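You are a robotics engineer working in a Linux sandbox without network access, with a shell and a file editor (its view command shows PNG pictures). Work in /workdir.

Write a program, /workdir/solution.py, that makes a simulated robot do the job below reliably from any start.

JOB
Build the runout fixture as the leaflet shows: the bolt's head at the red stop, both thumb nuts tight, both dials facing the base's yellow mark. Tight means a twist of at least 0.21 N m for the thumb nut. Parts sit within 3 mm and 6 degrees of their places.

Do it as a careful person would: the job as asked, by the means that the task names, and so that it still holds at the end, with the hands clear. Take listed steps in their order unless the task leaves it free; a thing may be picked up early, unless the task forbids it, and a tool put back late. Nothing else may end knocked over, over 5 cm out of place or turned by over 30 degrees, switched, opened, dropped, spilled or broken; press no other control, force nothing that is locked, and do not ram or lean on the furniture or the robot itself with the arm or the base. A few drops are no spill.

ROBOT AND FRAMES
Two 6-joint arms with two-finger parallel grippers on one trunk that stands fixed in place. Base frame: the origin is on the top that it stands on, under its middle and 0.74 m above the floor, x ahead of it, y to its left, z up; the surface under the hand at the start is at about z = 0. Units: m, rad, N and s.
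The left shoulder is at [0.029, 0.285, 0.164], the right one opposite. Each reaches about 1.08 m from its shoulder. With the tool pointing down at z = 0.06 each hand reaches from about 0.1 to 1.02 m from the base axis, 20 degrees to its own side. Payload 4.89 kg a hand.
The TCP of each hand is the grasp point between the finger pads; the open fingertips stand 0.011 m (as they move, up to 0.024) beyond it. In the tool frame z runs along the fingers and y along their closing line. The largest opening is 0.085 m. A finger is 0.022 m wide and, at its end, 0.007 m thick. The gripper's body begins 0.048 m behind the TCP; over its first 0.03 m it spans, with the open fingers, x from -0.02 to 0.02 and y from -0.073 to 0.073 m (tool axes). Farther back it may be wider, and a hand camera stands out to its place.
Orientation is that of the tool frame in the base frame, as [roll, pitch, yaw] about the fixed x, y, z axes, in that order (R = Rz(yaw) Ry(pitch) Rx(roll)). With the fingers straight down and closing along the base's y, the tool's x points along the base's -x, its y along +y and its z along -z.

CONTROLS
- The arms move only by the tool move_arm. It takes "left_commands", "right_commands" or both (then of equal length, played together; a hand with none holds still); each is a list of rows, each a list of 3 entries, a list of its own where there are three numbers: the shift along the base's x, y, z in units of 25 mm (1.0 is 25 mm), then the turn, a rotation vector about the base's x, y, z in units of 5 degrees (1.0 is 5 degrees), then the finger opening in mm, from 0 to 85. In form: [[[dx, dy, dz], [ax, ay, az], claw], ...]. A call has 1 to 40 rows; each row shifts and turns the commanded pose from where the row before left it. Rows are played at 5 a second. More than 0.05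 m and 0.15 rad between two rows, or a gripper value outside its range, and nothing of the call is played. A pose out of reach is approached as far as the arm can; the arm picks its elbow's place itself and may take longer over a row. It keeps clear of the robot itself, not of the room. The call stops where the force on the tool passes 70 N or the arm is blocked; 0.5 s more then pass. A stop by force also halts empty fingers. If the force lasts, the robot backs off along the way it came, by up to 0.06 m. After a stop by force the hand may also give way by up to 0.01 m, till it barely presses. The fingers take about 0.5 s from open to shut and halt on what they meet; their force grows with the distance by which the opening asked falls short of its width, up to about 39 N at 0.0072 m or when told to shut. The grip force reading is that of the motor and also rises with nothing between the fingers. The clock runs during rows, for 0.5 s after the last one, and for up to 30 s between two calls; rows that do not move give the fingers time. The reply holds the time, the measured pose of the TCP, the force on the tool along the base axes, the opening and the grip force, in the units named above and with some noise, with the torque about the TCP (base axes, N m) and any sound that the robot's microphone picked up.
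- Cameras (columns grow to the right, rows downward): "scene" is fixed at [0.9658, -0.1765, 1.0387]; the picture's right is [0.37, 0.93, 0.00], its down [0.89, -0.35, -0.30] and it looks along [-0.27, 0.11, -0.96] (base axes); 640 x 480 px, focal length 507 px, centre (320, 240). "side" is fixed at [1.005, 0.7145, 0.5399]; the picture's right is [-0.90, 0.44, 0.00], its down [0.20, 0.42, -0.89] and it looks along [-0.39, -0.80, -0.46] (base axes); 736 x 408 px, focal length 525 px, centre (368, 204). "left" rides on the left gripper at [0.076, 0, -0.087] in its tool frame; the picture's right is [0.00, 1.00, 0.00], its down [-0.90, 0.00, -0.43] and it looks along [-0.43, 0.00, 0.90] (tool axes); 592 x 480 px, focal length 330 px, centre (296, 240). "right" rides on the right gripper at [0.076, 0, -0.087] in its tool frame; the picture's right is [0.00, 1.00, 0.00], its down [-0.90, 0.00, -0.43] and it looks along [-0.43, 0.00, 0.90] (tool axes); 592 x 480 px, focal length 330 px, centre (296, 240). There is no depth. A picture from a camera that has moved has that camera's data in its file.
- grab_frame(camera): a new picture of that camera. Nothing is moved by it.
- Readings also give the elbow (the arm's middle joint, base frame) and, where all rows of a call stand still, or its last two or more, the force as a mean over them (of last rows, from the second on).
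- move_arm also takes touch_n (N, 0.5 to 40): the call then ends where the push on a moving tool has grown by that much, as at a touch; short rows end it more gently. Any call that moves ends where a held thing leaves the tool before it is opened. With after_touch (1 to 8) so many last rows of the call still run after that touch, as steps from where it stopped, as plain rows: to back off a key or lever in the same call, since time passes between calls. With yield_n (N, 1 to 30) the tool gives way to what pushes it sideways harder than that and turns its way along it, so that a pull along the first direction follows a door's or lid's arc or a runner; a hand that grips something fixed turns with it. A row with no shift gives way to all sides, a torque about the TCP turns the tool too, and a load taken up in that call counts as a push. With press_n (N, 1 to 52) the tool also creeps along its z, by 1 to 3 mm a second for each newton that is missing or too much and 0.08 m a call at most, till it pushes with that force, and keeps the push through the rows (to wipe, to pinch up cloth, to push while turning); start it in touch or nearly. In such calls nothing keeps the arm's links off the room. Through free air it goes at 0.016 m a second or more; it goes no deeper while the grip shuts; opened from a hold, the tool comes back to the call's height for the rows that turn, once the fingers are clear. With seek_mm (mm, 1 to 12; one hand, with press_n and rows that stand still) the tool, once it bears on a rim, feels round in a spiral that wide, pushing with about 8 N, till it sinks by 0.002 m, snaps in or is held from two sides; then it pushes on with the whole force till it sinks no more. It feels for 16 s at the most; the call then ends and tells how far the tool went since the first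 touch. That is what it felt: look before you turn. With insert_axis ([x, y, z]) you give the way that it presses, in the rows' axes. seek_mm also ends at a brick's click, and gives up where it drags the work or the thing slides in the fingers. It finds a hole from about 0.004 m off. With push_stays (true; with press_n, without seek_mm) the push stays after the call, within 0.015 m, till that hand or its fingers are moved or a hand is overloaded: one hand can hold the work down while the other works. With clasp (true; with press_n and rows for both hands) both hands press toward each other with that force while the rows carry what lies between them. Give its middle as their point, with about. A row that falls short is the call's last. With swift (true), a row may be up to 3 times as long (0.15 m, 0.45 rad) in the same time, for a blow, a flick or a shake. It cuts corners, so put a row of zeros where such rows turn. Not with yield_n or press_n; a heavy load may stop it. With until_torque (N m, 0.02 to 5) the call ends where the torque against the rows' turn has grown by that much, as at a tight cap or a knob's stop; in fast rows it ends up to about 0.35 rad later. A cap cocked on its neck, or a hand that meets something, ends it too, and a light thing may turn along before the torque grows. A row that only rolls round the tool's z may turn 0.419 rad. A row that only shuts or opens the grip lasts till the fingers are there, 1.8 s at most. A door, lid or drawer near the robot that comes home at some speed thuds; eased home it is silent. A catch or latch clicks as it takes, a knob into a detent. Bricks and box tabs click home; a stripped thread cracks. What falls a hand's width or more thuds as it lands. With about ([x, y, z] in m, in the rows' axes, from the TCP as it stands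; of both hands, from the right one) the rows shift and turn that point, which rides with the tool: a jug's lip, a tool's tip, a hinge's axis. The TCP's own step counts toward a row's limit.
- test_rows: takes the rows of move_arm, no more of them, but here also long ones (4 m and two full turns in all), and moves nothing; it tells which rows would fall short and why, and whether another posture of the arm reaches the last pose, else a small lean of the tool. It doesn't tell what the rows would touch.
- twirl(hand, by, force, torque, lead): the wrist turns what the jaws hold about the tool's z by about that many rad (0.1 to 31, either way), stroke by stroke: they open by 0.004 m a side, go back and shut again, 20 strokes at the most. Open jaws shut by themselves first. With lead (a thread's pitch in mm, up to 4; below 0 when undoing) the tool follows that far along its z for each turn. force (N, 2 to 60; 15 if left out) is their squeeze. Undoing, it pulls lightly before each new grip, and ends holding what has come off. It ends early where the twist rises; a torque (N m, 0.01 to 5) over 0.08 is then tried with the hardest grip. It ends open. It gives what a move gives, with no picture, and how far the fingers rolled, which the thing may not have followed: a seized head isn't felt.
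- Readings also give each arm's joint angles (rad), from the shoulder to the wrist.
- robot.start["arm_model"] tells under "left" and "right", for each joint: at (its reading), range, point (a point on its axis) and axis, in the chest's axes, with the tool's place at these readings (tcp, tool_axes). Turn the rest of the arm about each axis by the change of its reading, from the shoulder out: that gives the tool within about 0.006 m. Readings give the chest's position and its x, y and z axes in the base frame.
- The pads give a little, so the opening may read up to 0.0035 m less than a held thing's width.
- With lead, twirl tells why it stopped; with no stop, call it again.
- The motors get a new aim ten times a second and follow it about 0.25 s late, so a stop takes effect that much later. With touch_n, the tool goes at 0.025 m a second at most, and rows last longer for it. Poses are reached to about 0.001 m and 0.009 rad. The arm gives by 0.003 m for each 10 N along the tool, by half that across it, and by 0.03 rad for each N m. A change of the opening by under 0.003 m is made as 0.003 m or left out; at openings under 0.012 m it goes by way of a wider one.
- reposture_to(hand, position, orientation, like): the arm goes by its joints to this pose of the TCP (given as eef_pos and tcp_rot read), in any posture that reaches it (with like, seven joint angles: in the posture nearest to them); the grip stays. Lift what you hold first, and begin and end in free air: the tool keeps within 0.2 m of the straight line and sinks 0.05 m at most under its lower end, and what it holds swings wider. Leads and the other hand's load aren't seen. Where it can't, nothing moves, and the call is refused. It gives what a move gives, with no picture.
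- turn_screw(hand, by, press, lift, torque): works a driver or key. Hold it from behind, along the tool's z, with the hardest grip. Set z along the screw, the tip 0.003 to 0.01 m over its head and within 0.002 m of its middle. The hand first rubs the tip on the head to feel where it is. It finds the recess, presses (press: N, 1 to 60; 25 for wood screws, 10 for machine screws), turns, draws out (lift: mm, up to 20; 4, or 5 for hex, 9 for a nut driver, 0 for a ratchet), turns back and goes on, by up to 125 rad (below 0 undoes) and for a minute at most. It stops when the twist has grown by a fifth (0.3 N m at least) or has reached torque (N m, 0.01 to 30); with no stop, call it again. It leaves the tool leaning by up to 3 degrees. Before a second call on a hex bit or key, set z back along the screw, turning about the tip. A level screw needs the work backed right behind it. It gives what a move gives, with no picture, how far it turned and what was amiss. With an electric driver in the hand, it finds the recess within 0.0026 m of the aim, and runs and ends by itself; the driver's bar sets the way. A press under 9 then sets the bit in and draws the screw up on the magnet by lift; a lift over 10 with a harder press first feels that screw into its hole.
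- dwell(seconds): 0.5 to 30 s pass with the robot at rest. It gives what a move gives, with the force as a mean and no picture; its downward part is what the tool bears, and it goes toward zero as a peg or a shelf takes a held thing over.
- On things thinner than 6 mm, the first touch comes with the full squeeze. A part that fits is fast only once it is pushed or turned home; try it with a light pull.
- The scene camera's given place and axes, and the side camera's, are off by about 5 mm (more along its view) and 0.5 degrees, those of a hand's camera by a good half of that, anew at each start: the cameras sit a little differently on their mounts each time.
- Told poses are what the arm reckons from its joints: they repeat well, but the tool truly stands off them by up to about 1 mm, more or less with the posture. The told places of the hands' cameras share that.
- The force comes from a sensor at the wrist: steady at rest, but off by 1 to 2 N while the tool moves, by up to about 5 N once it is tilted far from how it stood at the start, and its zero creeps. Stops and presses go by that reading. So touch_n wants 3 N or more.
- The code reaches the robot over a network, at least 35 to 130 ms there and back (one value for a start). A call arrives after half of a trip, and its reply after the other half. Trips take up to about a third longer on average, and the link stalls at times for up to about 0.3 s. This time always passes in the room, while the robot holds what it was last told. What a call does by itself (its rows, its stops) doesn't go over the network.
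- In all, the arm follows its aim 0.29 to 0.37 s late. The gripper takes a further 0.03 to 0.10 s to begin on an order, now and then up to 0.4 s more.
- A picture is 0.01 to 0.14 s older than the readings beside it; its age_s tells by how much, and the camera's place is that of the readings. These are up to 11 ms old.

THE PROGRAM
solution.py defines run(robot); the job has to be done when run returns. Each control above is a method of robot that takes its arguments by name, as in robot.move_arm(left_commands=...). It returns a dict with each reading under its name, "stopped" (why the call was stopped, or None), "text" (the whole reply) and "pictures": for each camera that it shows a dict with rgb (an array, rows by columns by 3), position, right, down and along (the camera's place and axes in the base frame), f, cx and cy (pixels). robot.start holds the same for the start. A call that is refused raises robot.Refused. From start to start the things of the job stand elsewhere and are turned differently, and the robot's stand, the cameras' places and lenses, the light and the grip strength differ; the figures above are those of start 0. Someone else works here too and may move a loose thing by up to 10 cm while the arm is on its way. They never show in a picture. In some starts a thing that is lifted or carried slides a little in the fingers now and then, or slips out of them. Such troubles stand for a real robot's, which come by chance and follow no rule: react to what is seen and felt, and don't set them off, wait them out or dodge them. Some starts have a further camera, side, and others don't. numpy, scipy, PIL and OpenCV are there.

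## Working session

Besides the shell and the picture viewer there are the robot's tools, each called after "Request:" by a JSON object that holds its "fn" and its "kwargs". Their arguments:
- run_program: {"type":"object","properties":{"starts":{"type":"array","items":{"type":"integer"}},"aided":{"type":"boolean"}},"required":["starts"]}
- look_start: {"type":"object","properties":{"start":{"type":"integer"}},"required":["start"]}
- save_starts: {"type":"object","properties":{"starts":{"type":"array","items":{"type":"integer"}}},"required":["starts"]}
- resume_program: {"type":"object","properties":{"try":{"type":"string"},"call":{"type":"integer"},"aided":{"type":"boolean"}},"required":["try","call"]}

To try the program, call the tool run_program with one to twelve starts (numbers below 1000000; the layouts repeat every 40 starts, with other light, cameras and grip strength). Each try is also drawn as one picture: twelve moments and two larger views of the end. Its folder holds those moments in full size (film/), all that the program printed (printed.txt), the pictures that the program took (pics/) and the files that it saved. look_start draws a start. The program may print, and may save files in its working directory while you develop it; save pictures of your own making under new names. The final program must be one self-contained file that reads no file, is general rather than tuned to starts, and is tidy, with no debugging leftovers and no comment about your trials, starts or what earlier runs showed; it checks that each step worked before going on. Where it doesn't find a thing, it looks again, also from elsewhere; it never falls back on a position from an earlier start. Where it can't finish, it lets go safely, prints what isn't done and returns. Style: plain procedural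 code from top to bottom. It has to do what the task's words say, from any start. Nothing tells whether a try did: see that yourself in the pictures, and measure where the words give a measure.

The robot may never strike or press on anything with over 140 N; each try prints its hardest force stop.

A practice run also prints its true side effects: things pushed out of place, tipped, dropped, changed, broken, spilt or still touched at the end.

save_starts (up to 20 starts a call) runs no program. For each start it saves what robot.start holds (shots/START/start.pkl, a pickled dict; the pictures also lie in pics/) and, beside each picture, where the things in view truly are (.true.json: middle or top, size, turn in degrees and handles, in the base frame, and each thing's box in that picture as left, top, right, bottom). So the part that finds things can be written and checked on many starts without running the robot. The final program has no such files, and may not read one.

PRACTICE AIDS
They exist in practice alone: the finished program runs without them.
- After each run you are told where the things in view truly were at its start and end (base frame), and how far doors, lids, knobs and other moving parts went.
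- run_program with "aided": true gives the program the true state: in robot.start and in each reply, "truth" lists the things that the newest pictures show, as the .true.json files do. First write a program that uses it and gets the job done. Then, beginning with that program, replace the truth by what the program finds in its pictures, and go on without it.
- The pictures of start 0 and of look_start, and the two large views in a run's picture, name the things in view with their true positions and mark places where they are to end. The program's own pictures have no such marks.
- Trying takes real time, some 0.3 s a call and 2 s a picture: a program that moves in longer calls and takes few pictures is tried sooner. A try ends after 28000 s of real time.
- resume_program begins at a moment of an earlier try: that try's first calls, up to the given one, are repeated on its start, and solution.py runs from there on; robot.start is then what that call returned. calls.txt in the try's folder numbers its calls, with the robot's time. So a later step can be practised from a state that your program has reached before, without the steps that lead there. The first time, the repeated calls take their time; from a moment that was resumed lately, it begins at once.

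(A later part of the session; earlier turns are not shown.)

```bash
cd /workdir && wc -l src/*.py && cat src/a_head.py src/b_geom.py src/c_parts.py
```

```text
   27 src/a_head.py
  146 src/b_geom.py
  111 src/c_parts.py
  205 src/d_see.py
   35 src/dev_collect.py
  132 src/dev_hooks.py
  193 src/e_find.py
  113 src/f_room.py
  206 src/g_move.py
  147 src/h_plan.py
  235 src/i_carry.py
  198 src/j_job.py
 1748 total
"""Builds the runout fixture: dowels, risers, vee blocks, stop, bolt, columns, bridge, washers, thumb nuts, dials.

Every part is a small solid model. The hand cameras find a part by fitting its edges in several pictures, a height map
of the bench decides how it can be gripped and carried, and every step is checked by feel and by sight.
Lengths are in metres, except in the tables of shapes, which are in millimetres.
"""
from functools import lru_cache
from types import SimpleNamespace as Record

import cv2
import numpy as np
from scipy.spatial import cKDTree
from scipy.spatial.transform import Rotation

MM = 0.001
EYE = np.eye(4)
X, Y, Z = np.eye(3)


class Trouble(Exception):
    """A step did not work and may be tried again."""


class Stuck(Exception):
    """The job cannot be finished."""


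# ---------------------------------------------------------------- frames and solids

def frame(at=(0, 0, 0), turn=(0, 0, 0)):
    """A 4x4 pose from a position and a rotation vector."""
    pose = np.eye(4)
    pose[:3, :3] = Rotation.from_rotvec(turn).as_matrix()
    pose[:3, 3] = at
    return pose


def shift(x, y, z):
    """A shift in millimetres."""
    return frame(np.array([x, y, z]) * MM)


def spin(axis, degrees):
    return frame(turn=np.radians(degrees) * np.asarray(axis, float))


def moved(pose, by=(0, 0, 0), turn=(0, 0, 0)):
    """The pose turned about its own origin and shifted, both along the outer axes."""
    result = frame(pose[:3, 3] + by, turn)
    result[:3, :3] = result[:3, :3] @ pose[:3, :3]
    return result


def gap(start, end):
    """The shift and the rotation vector that lead from one pose to another."""
    return end[:3, 3] - start[:3, 3], Rotation.from_matrix(end[:3, :3] @ start[:3, :3].T).as_rotvec()


def apply(pose, points):
    return points @ pose[:3, :3].T + pose[:3, 3]


def inverse(pose):
    return np.linalg.inv(pose)


def norm(vectors):
    return np.linalg.norm(vectors, axis=-1)


def unit(vectors):
    return vectors / (norm(vectors)[..., None] + 1e-12)


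def degrees_between(a, b):
    return np.degrees(np.arccos(np.clip(unit(a) @ unit(b), -1, 1)))


def steps(low, high, most):
    return np.linspace(low, high, int(np.ceil((high - low) / most)) + 1)


def lattice(*axes):
    return np.stack(np.meshgrid(*axes, indexing="ij"), -1).reshape(-1, len(axes))


def rectangle(length, width, x=0, y=0):
    return np.array([[1, -1], [1, 1], [-1, 1], [-1, -1]]) * [length / 2, width / 2] + [x, y]


def circle(diameter, x=0, y=0, sides=24):
    angle = np.arange(sides) * 2 * np.pi / sides
    return np.c_[np.cos(angle), np.sin(angle)] * diameter * 0.502 + [x, y]


def edge_samples(a, b, one, other, smooth, pitch):
    """Points along an edge; each row holds place, direction, the two face normals and whether it is rounded."""
    count = max(1, round(norm(b - a) / pitch))
    points = a + (np.arange(count)[:, None] + 0.5) / count * (b - a)
    return np.c_[points * MM, np.tile(np.r_[unit(b - a), one, other, smooth], (count, 1))]


def placed_edges(edges, place):
    turned = edges[:, 3:12].reshape(-1, 3) @ place[:3, :3].T
    return np.c_[apply(place, edges[:, :3]), turned.reshape(-1, 9), edges[:, 12]]


def prism(outline, low, high, place=EYE, pitch=2.5, skin=1.5):
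    """A convex solid: an anticlockwise outline drawn along z. With many sides it counts as round."""
    outline = np.asarray(outline, float)
    foot, top = (np.c_[outline, np.full(len(outline), z)] for z in (low, high))
    sides = unit(np.cross(np.roll(foot, -1, 0) - foot, Z))
    edges, points = [], []
    for i, side in enumerate(sides):
        j = (i + 1) % len(sides)
        edges += [edge_samples(foot[i], foot[j], side, -Z, 0, pitch), edge_samples(top[i], top[j], side, Z, 0, pitch),
                  edge_samples(foot[j], top[j], side, sides[j], len(sides) > 8, pitch)]
        length = norm(foot[j] - foot[i])
        wall = lattice(steps(0, length, skin), steps(0, high - low, skin))
        points.append(foot[i] + wall[:, :1] / length * (foot[j] - foot[i]) + wall[:, 1:] * Z)
    offsets = (sides * foot).sum(1)
    cap = lattice(*(steps(a, b, skin) for a, b in zip(outline.min(0), outline.max(0))), [low, high])
    points.append(cap[(cap @ sides.T <= offsets + 1e-6).all(1)])
    normals = np.vstack([sides, Z, -Z]) @ place[:3, :3].T
    return Record(normals=normals, offsets=np.r_[offsets, high, -low] * MM + normals @ place[:3, 3],
                  edges=placed_edges(np.vstack(edges), place), skin=apply(place, np.vstack(points) * MM),
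                  corners=apply(place, np.vstack([foot, top]) * MM))


def block(xs, ys, zs, **options):
    return prism(rectangle(abs(xs[1] - xs[0]), abs(ys[1] - ys[0]), np.mean(xs), np.mean(ys)), *sorted(zs), **options)


def mark(outline, z, facing=1, place=EYE, pitch=2.5):
    """The rim of a hole or a label on a flat face."""
    points = np.c_[outline, np.full(len(outline), z)]
    edges = [edge_samples(a, b, facing * Z, facing * Z, 0, pitch) for a, b in zip(points, np.roll(points, -1, 0))]
    return placed_edges(np.vstack(edges), place)


def depth_in(solid, points):
    return (solid.offsets - points @ solid.normals.T).min(-1)


def shape(solids, marks=()):
    """Solids joined into one model, without the edges that lie in the joints."""
    edges = list(marks)
    for solid in solids:
        own = solid.edges
        keep = np.ones(len(own), bool)
        for other in solids:
            if other is not solid:
                for side in (-1, 1):
                    keep &= depth_in(other, own[:, :3] + side * 0.2 * MM * unit(own[:, 6:9] - own[:, 9:12])) < 0
        edges.append(own[keep])
    skin = np.vstack([solid.skin for solid in solids])
    return Record(solids=solids, edges=np.vstack(edges), skin=skin, radius=norm(skin).max(),
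                  corners=np.vstack([solid.corners for solid in solids]))


def screened(points, eye, solids):
    """Which of the points are hidden from the eye by one of the solids."""
    hidden = np.zeros(len(points), bool)
    for solid in solids:
        near = solid.offsets - 0.25 * MM - points @ solid.normals.T
        far = solid.offsets - 0.25 * MM - solid.normals @ eye
        crossing = near / (near - far + 1e-12)
        enter = np.where(near < 0, np.where(far < 0, 2, crossing), 0).max(1)
        leave = np.where(far < 0, crossing, 1).min(1)
        hidden |= enter < leave
    return hidden


# ---------------------------------------------------------------- the kit

ALONG_X = spin(Y, 90) @ spin(Z, 90)
ALONG_Y = spin(X, -90)
MAT_TOP, BASE_TOP = 10, 30


def rod(diameter, low, high, x=0, y=0, place=EYE, **options):
    return prism(circle(diameter, x, y, 24 if diameter > 15 else 16), low, high, place, **options)


def holes(diameter, places, z, facing=1):
    return [mark(circle(diameter, x, y, 24 if diameter > 15 else 16), z, facing) for x, y in places]


def through_holes(diameter, places, half):
    return holes(diameter, places, half) + holes(diameter, places, -half, -1)


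def ring(outer, inner, height):
    return shape([rod(outer, 0, height)], holes(inner, [(0, 0)], height))


PAIR = [(0, -20), (0, 20)]
BASE = shape([block((-45, 45), (-155, 155), (MAT_TOP, BASE_TOP))],
             holes(13.4, [(20, 62), (-20, 62), (20, -62), (-20, -62), (0, -100)], BASE_TOP)
             + [mark(rectangle(21.6, 21.6, 0, y), BASE_TOP) for y in (-130, 130)])
DOWEL = shape([rod(12, -15.7, 15.7), rod(9.6, -17, 17)])
RISER = shape([block((-15, 15), (-32, 32), (-6, 6))], through_holes(13.7, PAIR, 6))
VEE = shape([prism([(0, -14), (32, -14), (32, 14), (14.5, 14), (0, -0.5)], -15, 15, ALONG_X),
             prism([(0, -14), (0, -0.5), (-14.5, 14), (-32, 14), (-32, -14)], -15, 15, ALONG_X)],
            holes(13.7, PAIR, -14, -1))
VEE.edges = VEE.edges[(abs(VEE.edges[:, 3]) < 0.9) | (abs(VEE.edges[:, 1]) > MM)]
VEE.edges[(abs(VEE.edges[:, 3]) > 0.9) & (abs(VEE.edges[:, 1]) < 20 * MM), 12] = 1
STOP = shape([rod(14, -20, 31.2), rod(12.4, -32, 32)])
BOLT = shape([rod(15.7, -75, 83.3, place=ALONG_Y), rod(12, 83.3, 85, place=ALONG_Y), rod(22, -85, -84.2, place=ALONG_Y),
              prism(circle(27.4, sides=6), -84.2, -75.6, ALONG_Y)])
COLUMN = shape([block((-10, 10), (-10, 10), (-55, 27)), rod(10, 27, 53.5), rod(8.4, 53.5, 55)])
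BRIDGE = shape([block((-15, 15), (-145, 145), (-6, 6))],
               through_holes(11, [(0, -130), (0, 130)], 6) + through_holes(8.7, [(0, -33), (0, 33)], 6))
WASHER = shape([rod(26, -2, 2)], through_holes(11, [(0, 0)], 2))
NUT = shape([rod(28, -3, 8), rod(18, -8, -3)], through_holes(11.5, [(0, 0)], 8))
DIAL = shape([rod(*step, place=ALONG_X) for step in ((49.7, -9, -8), (51.8, -8, 6), (53.8, 6, 8.8), (47.3, 8.8, 10.6))]
             + [rod(7, 25.5, 35), rod(11.6, -31, -25.5), rod(8, -48.7, -31), rod(4, -67, -48.7)])
POST = ring(22, 9, 40)
LEAN = spin(Y, -28)
LEAFLET = shape([block((-3, 0), (-211, 211), (0, 303), place=LEAN)], [mark(rectangle(398, 302, 0, 151), 0, 1, LEAN @ ALONG_X)])
LEAFLET.edges = LEAFLET.edges[apply(inverse(LEAN), LEAFLET.edges[:, :3])[:, 0] > -MM]

# The mat and its holders, in the bench frame: the base's middle at table height, x toward its yellow mark.
MAT = (-73, 213), (-358, 358)
RINGS = [(x, -195) for x in (-5, 55, 115, 175)]
POSTS = [(-15, 225), (-15, 315)]
SOCKETS = [(100, 197), (170, 197)]
PEGS = [(100, 265), (170, 265)]
HOLDERS = ([(shape([block(*MAT, (0, MAT_TOP))]), EYE), (BASE, EYE)]
           + [(ring(22, 14, 10), shift(x, y, MAT_TOP)) for x, y in RINGS + [(-35, -262)]]
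           + [(POST, shift(x, y, MAT_TOP)) for x, y in POSTS]
           + [(shape([block((-16, 16), (-16, 16), (0, 14))]), shift(x, y, MAT_TOP)) for x, y in SOCKETS]
           + [(shape([rod(18, 0, 8), rod(9, 8, 12)]), shift(x, y, MAT_TOP)) for x, y in PEGS]
           + [(shape([block((-22, 22), (-6, 6), (0, 14))]), shift(105, y, MAT_TOP)) for y in (-87, 87)]
           + [(shape([block((-15, 15), (-6, 6), (0, 15))]), shift(175, y, MAT_TOP)) for y in (-48, 48)])


def hold(place, width, across, up, cost=0):
    """A place for the pads: they close along the place's y and should cover the patch in its x and z."""
    return Record(place=place, width=width, cost=cost, patch=apply(place, lattice(steps(*across, 2), [0], steps(*up, 1)) * MM))


def kind(model, count, sure, rests, fold, flips, holds, homes=()):
    """sure: the least score of a true fit. rests: the model's axes that point up when it lies still. fold: how many
    turns about z look alike (24: round). flips: whether it is the same upside down. homes: its places in holders."""
    turns = [spin(Z, 360 * k / fold) for k in range(fold)]
    return Record(model=model, count=count, sure=sure, rests=rests, round=fold == 24, turns=turns, holds=holds,
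                  homes=homes, alike=turns + [spin(Y, 180) @ turn for turn in turns if flips])


CROSS = spin(Z, 90)
KINDS = {
    "bridge": kind(BRIDGE, 1, 0.4, [Z], 2, True, [hold(CROSS, 30, (-11, 11), (-5, 6))], [shift(105, 0, 24)]),
    "bolt": kind(BOLT, 1, 0.3, [Z], 1, True, [hold(CROSS, 16, (-11, 11), (-6, 6))], [shift(175, 0, 26)]),
    "column": kind(COLUMN, 2, 0.3, [Z, X], 4, False, [hold(EYE, 20, (-10, 10), (3, 27))],
                   [shift(x, y, 65) for x, y in SOCKETS]),
    "stop": kind(STOP, 1, 0.35, [Z, X], 24, False, [hold(EYE, 14, (0, 0), (12, 32)), hold(ALONG_Y, 64, (-4, 4), (-4, 4), 2)],
                 [shift(-35, -262, 42)]),
    "washer": kind(WASHER, 2, 0.38, [Z], 24, True, [hold(EYE, 26, (0, 0), (-3.5, 2))], [shift(x, y, 20) for x, y in PEGS]),
    "dial": kind(DIAL, 2, 0.26, [X, -X], 1, False, [hold(shift(0.6, 0, 0) @ CROSS, 19, (-11, 11), (-4, 24), -1), hold(EYE, 8, (-5, 5), (-50, -36), 4)]
                 + [hold(spin(X, turn), 54, (-9, 9), (-2, 2), abs(turn) / 100) for turn in range(-45, 46, 15)],
                 [shift(x, y, 81.5) @ spin(Z, yaw) for x, y in POSTS for yaw in range(0, 180, 15)]),
    "riser": kind(RISER, 2, 0.4, [Z, X], 2, True, [hold(CROSS, 30, (-11, 11), (-3.5, 6)), hold(EYE, 64, (-11, 11), (-3.5, 6))]),
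    "vee": kind(VEE, 2, 0.33, [Z, X, -Z, Y], 2, False, [hold(CROSS, 30, (-11, 11), (-10, 0)), hold(EYE, 64, (-11, 11), (-6, 12))]),
    "nut": kind(NUT, 2, 0.36, [Z, X, -Z], 24, False, [hold(EYE, 28, (0, 0), (-3, 8))]),
    "dowel": kind(DOWEL, 4, 0.27, [Z, X], 24, True, [hold(EYE, 12, (0, 0), (1, 16)), hold(ALONG_Y, 34, (-4, 4), (-4, 4), 2)],
                  [shift(x, y, 27) for x, y in RINGS]),
}
LOOK_ALIKE = {"vee": [spin(Y, turn) for turn in (-20, 20, 90, 180, 270)],
              "nut": [spin(Y, 180), spin(Y, 180) @ shift(0, 0, -5)],
              "dial": [spin(X, turn) for turn in range(6, 360, 6)] + [spin(a, turn) for a in (Y, Z) for turn in (-12, 12)]}

# The leaflet's steps in their order, each with the pose in which the part is to end.
STEPS = ([("dowel", shift(x, y, 35)) for y in (-62, 62) for x in (-20, 20)]
         + [("riser", shift(0, y, 36) @ CROSS) for y in (-62, 62)]
         + [("vee", shift(0, y, 56) @ CROSS) for y in (-62, 62)]
         + [("stop", shift(0, -100, 50)), ("bolt", shift(0, -7.7, 67))]
         + [("column", shift(0, y, 73)) for y in (-130, 130)]
         + [("bridge", shift(0, 0, 106))]
         + [("washer", shift(0, y, 114)) for y in (-130, 130)]
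         + [("nut", shift(0, y, 124)) for y in (-130, 130)]
         + [("dial", shift(0, y, 143.5)) for y in (-33, 33)])
```

```bash
cd /workdir && cat src/d_see.py src/e_find.py
```

```text
# ---------------------------------------------------------------- fitting models to pictures

def make_view(picture, pose, blinds=()):
    """A picture with its camera pose, its colour slopes and the solids of the hand that block the sight."""
    image = cv2.GaussianBlur(picture["rgb"].astype(np.float32), (0, 0), 0.6)
    level = cv2.GaussianBlur(image.mean(2), (0, 0), 4)[..., None] + 25
    view = Record(rgb=picture["rgb"], pose=pose, f=picture["f"], centre=np.array([picture["cx"], picture["cy"]]) - 0.5,
                  slopes=[cv2.Sobel(image, -1, *order, scale=1 / 8) / level for order in ((1, 0), (0, 1))],
                  open=np.zeros(image.shape[:2], np.uint8))
    view.open[4:-4, 4:-4] = 1
    for outline in blinds:
        cv2.fillConvexPoly(view.open, cv2.convexHull(np.int32(view.f * outline + view.centre)), 0)
    return view


def project(view, points):
    local = (points - view.pose[:3, 3]) @ view.pose[:3, :3]
    return view.f * local[..., :2] / np.maximum(local[..., 2:], 0.01) + view.centre


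def pixel_values(image, pixels):
    column, row = np.moveaxis(np.rint(pixels).astype(int), -1, 0)
    return image[np.clip(row, 0, image.shape[0] - 1), np.clip(column, 0, image.shape[1] - 1)]


def visible_edges(view, model, pose, others=()):
    """The model's edge points that the camera can see, in the outer frame."""
    eye = apply(inverse(pose), view.pose[:3, 3])
    edges = model.edges
    ray = unit(eye - edges[:, :3])
    one, other = (ray * edges[:, 6:9]).sum(1), (ray * edges[:, 9:12]).sum(1)
    edges = edges[np.where(edges[:, 12] > 0, one * other < 0, np.maximum(one, other) > 0.05)]
    edges = placed_edges(edges[~screened(edges[:, :3], eye, model.solids)], pose)
    edges = edges[pixel_values(view.open, project(view, edges[:, :3])) > 0]
    for thing in others:
        back = inverse(thing.pose)
        edges = edges[~screened(apply(back, edges[:, :3]), apply(back, view.pose[:3, 3]), thing.model.solids)]
    return edges


def match_edges(view, edges, reach):
    """For each edge point: how its pixel moves across the edge per metre, how far off the nearest picture edge is,
    and how clear that is (0 to 1)."""
    points = edges[:, :3]
    pixels = project(view, points)
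    along = unit(project(view, points + 0.1 * MM * edges[:, 3:6]) - pixels)
    across = along[:, ::-1] * [1, -1]
    offsets = np.arange(-np.ceil(4 * reach) - 1, np.ceil(4 * reach) + 2) / 2
    probes = (pixels[:, None] + offsets[:, None] * across[:, None]).astype(np.float32)
    right, down = (cv2.remap(slope, probes, None, cv2.INTER_CUBIC) for slope in view.slopes)
    strength = (norm(right * across[:, None, :1] + down * across[:, None, 1:])
                - 0.8 * norm(right * along[:, None, :1] + down * along[:, None, 1:]))
    middle = np.maximum(strength[:, 1:-1], 0)
    peaks = (middle >= strength[:, :-2]) & (middle > strength[:, 2:])
    worth = peaks * middle / (middle + 0.08) * np.exp(-0.5 * (offsets[1:-1] / reach) ** 2)
    best = worth.argmax(1)
    a, b, c = (strength[np.arange(len(best)), best + k] for k in range(3))
    miss = offsets[best + 1] + 0.5 * np.clip(0.5 * (a - c) / (a - 2 * b + c - 1e-9), -1, 1)
    depth = (points - view.pose[:3, 3]) @ view.pose[:3, 2]
    pull = np.c_[view.f * across, -(across * (pixels - view.centre)).sum(1)] / depth[:, None]
    return pull @ view.pose[:3, :3].T, miss, worth.max(1)


def robust_step(rows, misses, worth, reach, stiffness):
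    """The least-squares step that explains the misses, with far-off matches counting little."""
    step = np.zeros(rows.shape[1])
    for _ in range(4):
        weighted = rows.T * worth / (1 + (2 * (misses - rows @ step) / reach) ** 2)
        step = np.linalg.solve(weighted @ rows + np.diag(stiffness), weighted @ misses)
    return step


def fit(model, pose, views, others=(), reaches=(4, 3, 2, 1.5, 1, 1), freedom=np.eye(6)):
    """Moves the model onto the pictures' edges, along the given mixtures of shift and turn.
    Returns the pose and a score from 0 to 1."""
    score = 0
    for reach in reaches:
        matches = []
        for view in views:
            edges = visible_edges(view, model, pose, others)
            if len(edges):
                pull, miss, worth = match_edges(view, edges, reach)
                matches.append(np.c_[pull, np.cross(edges[:, :3] - pose[:3, 3], pull), miss, worth])
        if not matches:
            return pose, 0
        matches = np.vstack(matches)
        stiffness = freedom ** 2 @ np.repeat([1, model.radius ** 2], 3) / (1.5 * MM) ** 2
        step = robust_step(matches[:, :6] @ freedom.T, matches[:, 6], matches[:, 7], reach, stiffness) @ freedom
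        pose = moved(pose, step[:3], step[3:])
        score = matches[:, 7].sum() / (len(matches) + 10)
    return pose, score


def snapshot(view, model, pose, others):
    """A model made of the edges that this picture shows clearly, just where it shows them."""
    edges = visible_edges(view, model, pose, others)
    if len(edges):
        pull, miss, worth = match_edges(view, edges, 2)
        edges[:, :3] += pull * (miss / (pull ** 2).sum(1))[:, None]
        edges[:, 6:] = np.r_[-view.pose[:3, 2], -view.pose[:3, 2], 0]
        edges = edges[worth > 0.25]
    return Record(edges=placed_edges(edges, inverse(pose)), solids=[], radius=model.radius)


def calibrate(views, tools, mount, base):
    """Fits the camera's place on the hand and the base's place, given the tool poses of views of the base."""
    for reach in (10, 8, 6, 4, 3, 2, 1.5, 1, 1):
        matches = []
        for view, tool in zip(views, tools):
            view.pose = tool @ mount
            edges = visible_edges(view, BASE, base)
            edges = edges[edges[:, 2] > base[2, 3] + (BASE_TOP - 0.5) * MM]
            pull, miss, worth = match_edges(view, edges, reach)
            camera = [-part @ tool[:3, :3] for part in (pull, np.cross(edges[:, :3] - view.pose[:3, 3], pull))]
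            matches.append(np.c_[np.hstack(camera), pull, np.cross(edges[:, :3] - base[:3, 3], pull)[:, 2], miss, worth])
        matches = np.vstack(matches)
        step = robust_step(matches[:, :10], matches[:, 10], matches[:, 11], reach, np.full(10, 1e3))
        mount, base = moved(mount, step[:3], step[3:6]), moved(base, step[6:9], step[9] * Z)
    return mount, base, matches[:, 11].mean()


# ---------------------------------------------------------------- searching for models

CELL = 2.5 * MM
BINS = 8


def edge_pixels(view, known):
    """Rays through the picture's edge points that the known things do not explain, rays through points a little
    farther along those edges, and their clearness."""
    explained = 1 - view.open
    for other in known:
        column, row = np.rint(project(view, visible_edges(view, other.model, other.pose)[:, :3])).astype(int).T
        explained[row, column] = 1
        if other.model is LEAFLET:
            cv2.fillConvexPoly(explained, cv2.convexHull(np.int32(project(view, apply(other.pose, LEAFLET.corners)))), 1)
    explained = cv2.dilate(explained, np.ones((5, 5), np.uint8))
    right, down = view.slopes
    xx, xy, yy = (cv2.GaussianBlur((a * b).sum(2), (0, 0), 0.7) for a, b in ((right, right), (right, down), (down, down)))
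    strength = np.hypot(xx - yy, 2 * xy) ** 0.5
    row, column = np.nonzero((strength > 0.025) & (explained == 0))
    angle = np.arctan2(2 * xy[row, column], (xx - yy)[row, column]) / 2
    pixels, across, strength_here = np.c_[column, row], np.c_[np.cos(angle), np.sin(angle)], strength[row, column]
    ridge = strength_here >= np.maximum(pixel_values(strength, pixels + across), pixel_values(strength, pixels - across))
    rays = [np.c_[(p[ridge] - view.centre) / view.f, np.ones(ridge.sum())] @ view.pose[:3, :3].T
            for p in (pixels, pixels + across[:, ::-1] * [1, -1])]
    return rays[0], rays[1], (strength_here / (strength_here + 0.08))[ridge]


def direction_bin(vectors):
    return np.arctan2(vectors[:, 1], vectors[:, 0]) / np.pi * BINS


def edge_volume(views, low, high, top, known=()):
    """For each height, direction and place: how well the pictures agree on a level edge there (0 to 255)."""
    size = np.ceil((high - low) / CELL).astype(int)
    cells = lattice(*map(np.arange, size)) * CELL + low
    rays = [edge_pixels(view, known) for view in views]
    volume = np.zeros((int(top / CELL) + 1, BINS, *size), np.uint8)
    for layer in range(len(volume)):
        total, seen = np.zeros((*size, BINS), np.float32), np.full(len(cells), 0.5, np.float32)
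        for view, (first, second, worth) in zip(views, rays):
            eye = view.pose[:3, 3]
            here, ahead = (eye[:2] + (layer * CELL - eye[2]) * ray[:, :2] / ray[:, 2:] for ray in (first, second))
            index = np.rint((here - low) / CELL).astype(int)
            inside = ((index >= 0) & (index < size)).all(1) & (first[:, 2] < 0)
            direction = np.floor(direction_bin(ahead - here)[inside]).astype(int)
            votes = np.zeros_like(total)
            for turn in (0, 1):
                np.maximum.at(votes, (*index[inside].T, (direction + turn) % BINS), worth[inside])
            total += votes + cv2.dilate(votes, np.ones((3, 3), np.uint8))
            seen += pixel_values(view.open, project(view, np.c_[cells, np.full(len(cells), layer * CELL)]))
        volume[layer] = np.moveaxis(total * 127 / seen.reshape(*size, 1), 2, 0)
    return volume


def template(model, pose):
    """The volume's cells, from the model's middle, where its edges show from above."""
    edges = placed_edges(model.edges, pose)
    one, other = edges[:, 8], edges[:, 11]
    edges = edges[np.where(edges[:, 12] > 0, one * other < 0, np.maximum(one, other) > 0.3) & (abs(edges[:, 5]) < 0.75)]
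    back = inverse(pose)
    edges = edges[~screened(apply(back, edges[:, :3]), apply(back, Z), model.solids)]
    edges = edges[::len(edges) // 60 + 1]
    return np.rint([edges[:, 2] / CELL, direction_bin(edges[:, 3:5]), *edges[:, :2].T / CELL]).astype(int)


def search(model, attitudes, volume, low, count):
    """The best places for the model in any of the attitudes (poses that fix its turn and height)."""
    rim = int(model.radius / CELL) + 2
    size = volume.shape[2:]
    windows = np.lib.stride_tricks.sliding_window_view(np.pad(volume, [(0, 0), (0, 0), (rim, rim), (rim, rim)]), size, (2, 3))
    best, choice = np.zeros(size, np.float32), np.zeros(size, int)
    for number, attitude in enumerate(attitudes):
        layer, direction, x, y = template(model, attitude)
        keep = layer < len(volume)
        score = windows[layer[keep], direction[keep] % BINS, x[keep] + rim, y[keep] + rim].sum(0, np.uint16)
        score = score * np.float32(1 / (keep.sum() + 4))
        choice[score > best] = number
        np.maximum(best, score, out=best)
    peaks = np.argwhere(best == cv2.dilate(best, np.ones((5, 5), np.uint8)))
    peaks = peaks[np.argsort(-best[tuple(peaks.T)])[:count]]
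    return [moved(attitudes[choice[tuple(peak)]], np.r_[low + peak * CELL, 0]) for peak in peaks]


# ---------------------------------------------------------------- telling what lies where

FLAT = np.eye(6)[[0, 1, 5]]
TABLE_LOW, TABLE_HIGH = np.array([-0.26, -0.52]), np.array([0.30, 0.52])


def thing(name, model, pose, state):
    """state: fixed (not a part), loose, held, or set (in its final place)."""
    return Record(name=name, model=model, pose=pose, state=state, tight=False)


def near(things, point, reach, but=None):
    return [t for t in things if t is not but and t.state != "held" and norm(t.pose[:3, 3] - point) < reach + t.model.radius]


def views_of(views, point, most=7):
    showing = [view for view in views if pixel_values(view.open, project(view, point))]
    return sorted(showing, key=lambda view: norm(view.pose[:3, 3] - point))[:most]


def turn_between(start, end):
    axis = np.cross(start, end)
    return np.radians(degrees_between(start, end)) * (unit(axis) if norm(axis) > 1e-6 else Y)


def resting(model, pose, floor):
    """The pose moved up or down till the model's lowest point is at the floor's height."""
    return moved(pose, (floor * MM - apply(pose, model.corners)[:, 2].min()) * Z)


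def attitudes(sort, rest, tilts, floors):
    """The ways in which a part can lie on floors of these heights with that axis up, level or leaning."""
    poses = []
    for tilt in tilts if sort.model.radius < 0.08 else (0,):
        ways = 1 if not tilt else 2 if sort.round else round(0.4 * tilt)
        for way in range(ways):
            lean = spin(Y, tilt) @ spin(Z, 360 * way / ways) @ frame(turn=turn_between(rest, Z))
            step = 360 if sort.round and lean[2, 2] ** 2 > 0.99 else min(15, 0.4 / sort.model.radius)
            poses += [resting(sort.model, spin(Z, yaw) @ lean, floor) for yaw in np.arange(0, 360, step) for floor in floors]
    return poses


def levelled(sort, pose):
    """The nearest pose in which the part sits in a holder or lies flat, or None."""
    for home in sort.homes:
        if norm(home[:3, 3] - pose[:3, 3]) < 4 * MM and abs(pose[2, 2]) > 0.95:
            pose = moved(pose, turn=turn_between(pose[:3, 2], np.sign(pose[2, 2]) * Z))
            return moved(pose, (home[2, 3] - pose[2, 3]) * Z)
    ups = [pose[:3, :3] @ turn[:3, :3] @ rest for rest in sort.rests for turn in sort.alike]
    if sort.round and len(sort.rests) > 1:
        ups.append(unit(Z - pose[2, 2] * pose[:3, 2]))
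    up = max(ups, key=lambda axis: axis[2])
    pose = moved(pose, turn=turn_between(up, Z))
    flat = min((resting(sort.model, pose, floor) for floor in (0, MAT_TOP, BASE_TOP)), key=lambda p: abs(p[2, 3] - pose[2, 3]))
    return flat if degrees_between(up, Z) < 20 and abs(flat[2, 3] - pose[2, 3]) < 3 * MM else None


def dial_side(pose, views):
    """Above zero where the views say that the dial's printed face is where the pose has it, below zero where not."""
    votes = 0
    disc = np.vstack([circle(diameter, sides=60) for diameter in range(4, 44, 2)]) * MM
    for view in views:
        facing = unit(view.pose[:3, 3] - pose[:3, 3]) @ pose[:3, 0]
        pixels = project(view, apply(pose, np.c_[np.full(len(disc), np.sign(facing) * 9.5 * MM), disc]))
        if abs(facing) > 0.4 and pixel_values(view.open, pixels).mean() > 0.9:
            colours = pixel_values(cv2.GaussianBlur(view.rgb, (0, 0), 0.8), pixels).astype(float)
            red = (colours[:, 0] - colours[:, 1]) / (colours.mean(1) + 25)
            needle = np.clip((np.percentile(red, 99.5) - np.median(red)) / 0.035 - 1, -1, 2)
            votes += facing * (needle + np.clip((np.median(colours) - 170) / 100, -0.7, 0.7))
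    return votes


def fit_part(name, pose, views, things, reaches=(4, 3, 2, 1.5, 1, 1)):
    """Fits a part near a guess; a level pose is taken where it explains the pictures about as well as a leaning one."""
    sort = KINDS[name]
    views = views_of(views, pose[:3, 3])
    others = [t for t in near(things, pose[:3, 3], sort.model.radius + 0.04) if t.model is not HOLDERS[0][0]]
    pose, score = fit(sort.model, pose, views, others, reaches)
    for _ in range(2 if score > sort.sure - 0.08 and name in LOOK_ALIKE else 0):
        rivals = sorted((pose @ other for other in LOOK_ALIKE[name]), key=lambda p: -fit(sort.model, p, views, (), (2,))[1])
        pose, score = max([(pose, score)] + [fit(sort.model, rival, views, others, reaches) for rival in rivals[:5]],
                          key=lambda found: found[1])
    if name == "dial" and dial_side(pose, views) < 0:
        pose, score = fit(sort.model, pose @ spin(Z, 180), views, others)
    flat = levelled(sort, pose)
    if flat is not None:
        flat, flat_score = fit(sort.model, flat, views, others, reaches, FLAT)
        if flat_score > score - 0.05:
            pose, score = flat, max(score, flat_score)
    if sort.round and abs(pose[2, 2]) < 0.9999:
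        level = unit(np.cross(Z, pose[:3, 2]))
        pose[:3, :2] = np.c_[np.cross(level, pose[:3, 2]), level]
    return pose, score


def is_started(pose, seat):
    """Whether a part at this pose is in line with a seat and in it, though perhaps not all the way."""
    by = gap(seat, pose)[0]
    return norm(by[:2]) < 3 * MM and -3 * MM < by[2] < 10.5 * MM


def overlaps(name, pose, things):
    """Whether a part at this pose would reach into the table or into a known thing, its own seat aside."""
    sort = KINDS[name]
    points = apply(pose, sort.model.skin[::7])
    seats = [*sort.homes, *(goal for step, goal in STEPS if step == name)]
    seated = any(is_started(pose, seat) for seat in seats)
    inside = points[:, 2] < -3 * MM
    for other in near(things, pose[:3, 3], sort.model.radius):
        if other.state == "loose" or other.name == name or not seated:
            local = apply(inverse(other.pose), points)
            for solid in other.model.solids:
                inside |= depth_in(solid, local) > (-MM if other.model is LEAFLET else 1.5 * MM)
            if other.state != "fixed" and norm(other.pose[:3, 3] - pose[:3, 3]) < 8 * MM:
                return True
    return inside.mean() > 0.04


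def others_than(job, part):
    return [t for t in job.things if t is not part]


def forget(job, part, why):
    """Strikes a part off the map, so that it is looked for again, and believed less readily at the same spot."""
    job.things = others_than(job, part)
    job.doubted.append(part)
    job.searches = [(part.pose[:3, 3], 60), (None, 0.03), (part.pose[:3, 3], 15)]
    return Trouble(f"the {part.name} {why}")


def missing(job, name):
    return KINDS[name].count - sum(t.name == name for t in job.things)


def accept(job, guesses, views, surer):
    """Adds the guesses that fit best as loose parts, while parts of their kind are missing."""
    fits = [(name, *fit_part(name, pose, views, job.things)) for name, pose in guesses if not overlaps(name, pose, job.things)]
    doubts = [KINDS[name].sure - score + 0.03 * sum(t.name == name and norm(gap(t.pose, pose)[0]) < 8 * MM for t in job.doubted)
              for name, pose, score in fits]
    for (name, pose, _), doubt in sorted(zip(fits, doubts), key=lambda pair: pair[1]):
        if doubt < -surer and missing(job, name) and not overlaps(name, pose, job.things):
            note("found", name, pose, pose, KINDS[name].sure - doubt)  # dev
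            job.things.append(thing(name, KINDS[name].model, pose, "loose"))


def identify(job, views, low=TABLE_LOW, high=TABLE_HIGH, floors=(0, MAT_TOP)):
    """Looks in the views for the parts whose place is not known: in their holders and places first, then anywhere."""
    begun = STEPS[:sum(t.state == "set" for t in job.things) + 2]
    likely = [(name, home) for name, sort in KINDS.items() for home in sort.homes] + begun
    accept(job, [(name, pose) for name, pose in likely if missing(job, name)], views, 0.08)
    for tilts, surer in ((0,), 0.08), ((0, 15, 30, 45), 0):
        wanted = [name for name in KINDS if missing(job, name)]
        if wanted:
            volume = edge_volume(views, low, high, 0.06 + max(floors) * MM, [t for t in job.things if t.state != "held"])
            accept(job, [(name, pose) for name in wanted for rest in KINDS[name].rests for pose in
                         search(KINDS[name].model, attitudes(KINDS[name], rest, tilts, floors), volume, low, 16)], views, surer)


def find_base(view):
    low, high = np.array([0.25, -0.4]), np.array([0.75, 0.4])
    volume = edge_volume([view], low, high, 0.035)
    guesses = search(BASE, [spin(Z, yaw) for yaw in range(-30, 31, 2)], volume, low, 5)
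    return max((fit(BASE, guess, [view], freedom=FLAT) for guess in guesses), key=lambda found: found[1])


def find_leaflet(views):
    low, high = np.array([-0.2, -0.15]), np.array([-0.06, 0.15])
    guesses = search(LEAFLET, [spin(Z, yaw) for yaw in range(-15, 16)], edge_volume(views, low, high, 0.1), low, 6)
    pose, _ = max((fit(LEAFLET, guess, views, freedom=FLAT) for guess in guesses), key=lambda found: found[1])
    return max((fit(LEAFLET, pose @ shift(0, y, 0), views, freedom=np.eye(6)[[0, 1, 4, 5]]) for y in range(-30, 31, 6)),
               key=lambda found: found[1])[0]


def find_clutter(views):
    """Points that fill the big, brightly coloured things beside the mat, such as cloths."""
    xs, ys, zs = steps(-0.45, 0.3, 0.01), steps(-0.8, 0.8, 0.01), steps(0.01, 0.14, 0.01)
    points = lattice(xs, ys, zs)
    border = lattice(steps(-0.05, 0.2, 0.01), [-0.38, 0.38], [0])
    colours = [cv2.cvtColor(cv2.medianBlur(view.rgb, 7), cv2.COLOR_RGB2HSV).astype(int) for view in views]
    wood = np.median(np.concatenate([pixel_values(hsv, project(view, border))[pixel_values(view.open, project(view, border)) > 0, 0]
                                     for view, hsv in zip(views, colours)]))
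    votes, seen = np.zeros((2, len(points)))
    for view, hsv in zip(views, colours):
        vivid = (abs((hsv[..., 0] - wood + 90) % 180 - 90) > 5) & (hsv[..., 1] > 85)
        pixels = project(view, points)
        seen += pixel_values(view.open, pixels)
        votes += pixel_values(view.open * vivid, pixels)
    full = (votes >= np.maximum(2, 0.7 * seen)) & (abs(points[:, 1]) > MAT[1][1] * MM - 0.05)
    full = np.logical_and.accumulate(full.reshape(len(xs), len(ys), len(zs)), 2)
    full &= cv2.morphologyEx(np.uint8(full[..., 0]), cv2.MORPH_OPEN, np.ones((5, 5), np.uint8))[..., None] > 0
    return points[full.ravel()]
```

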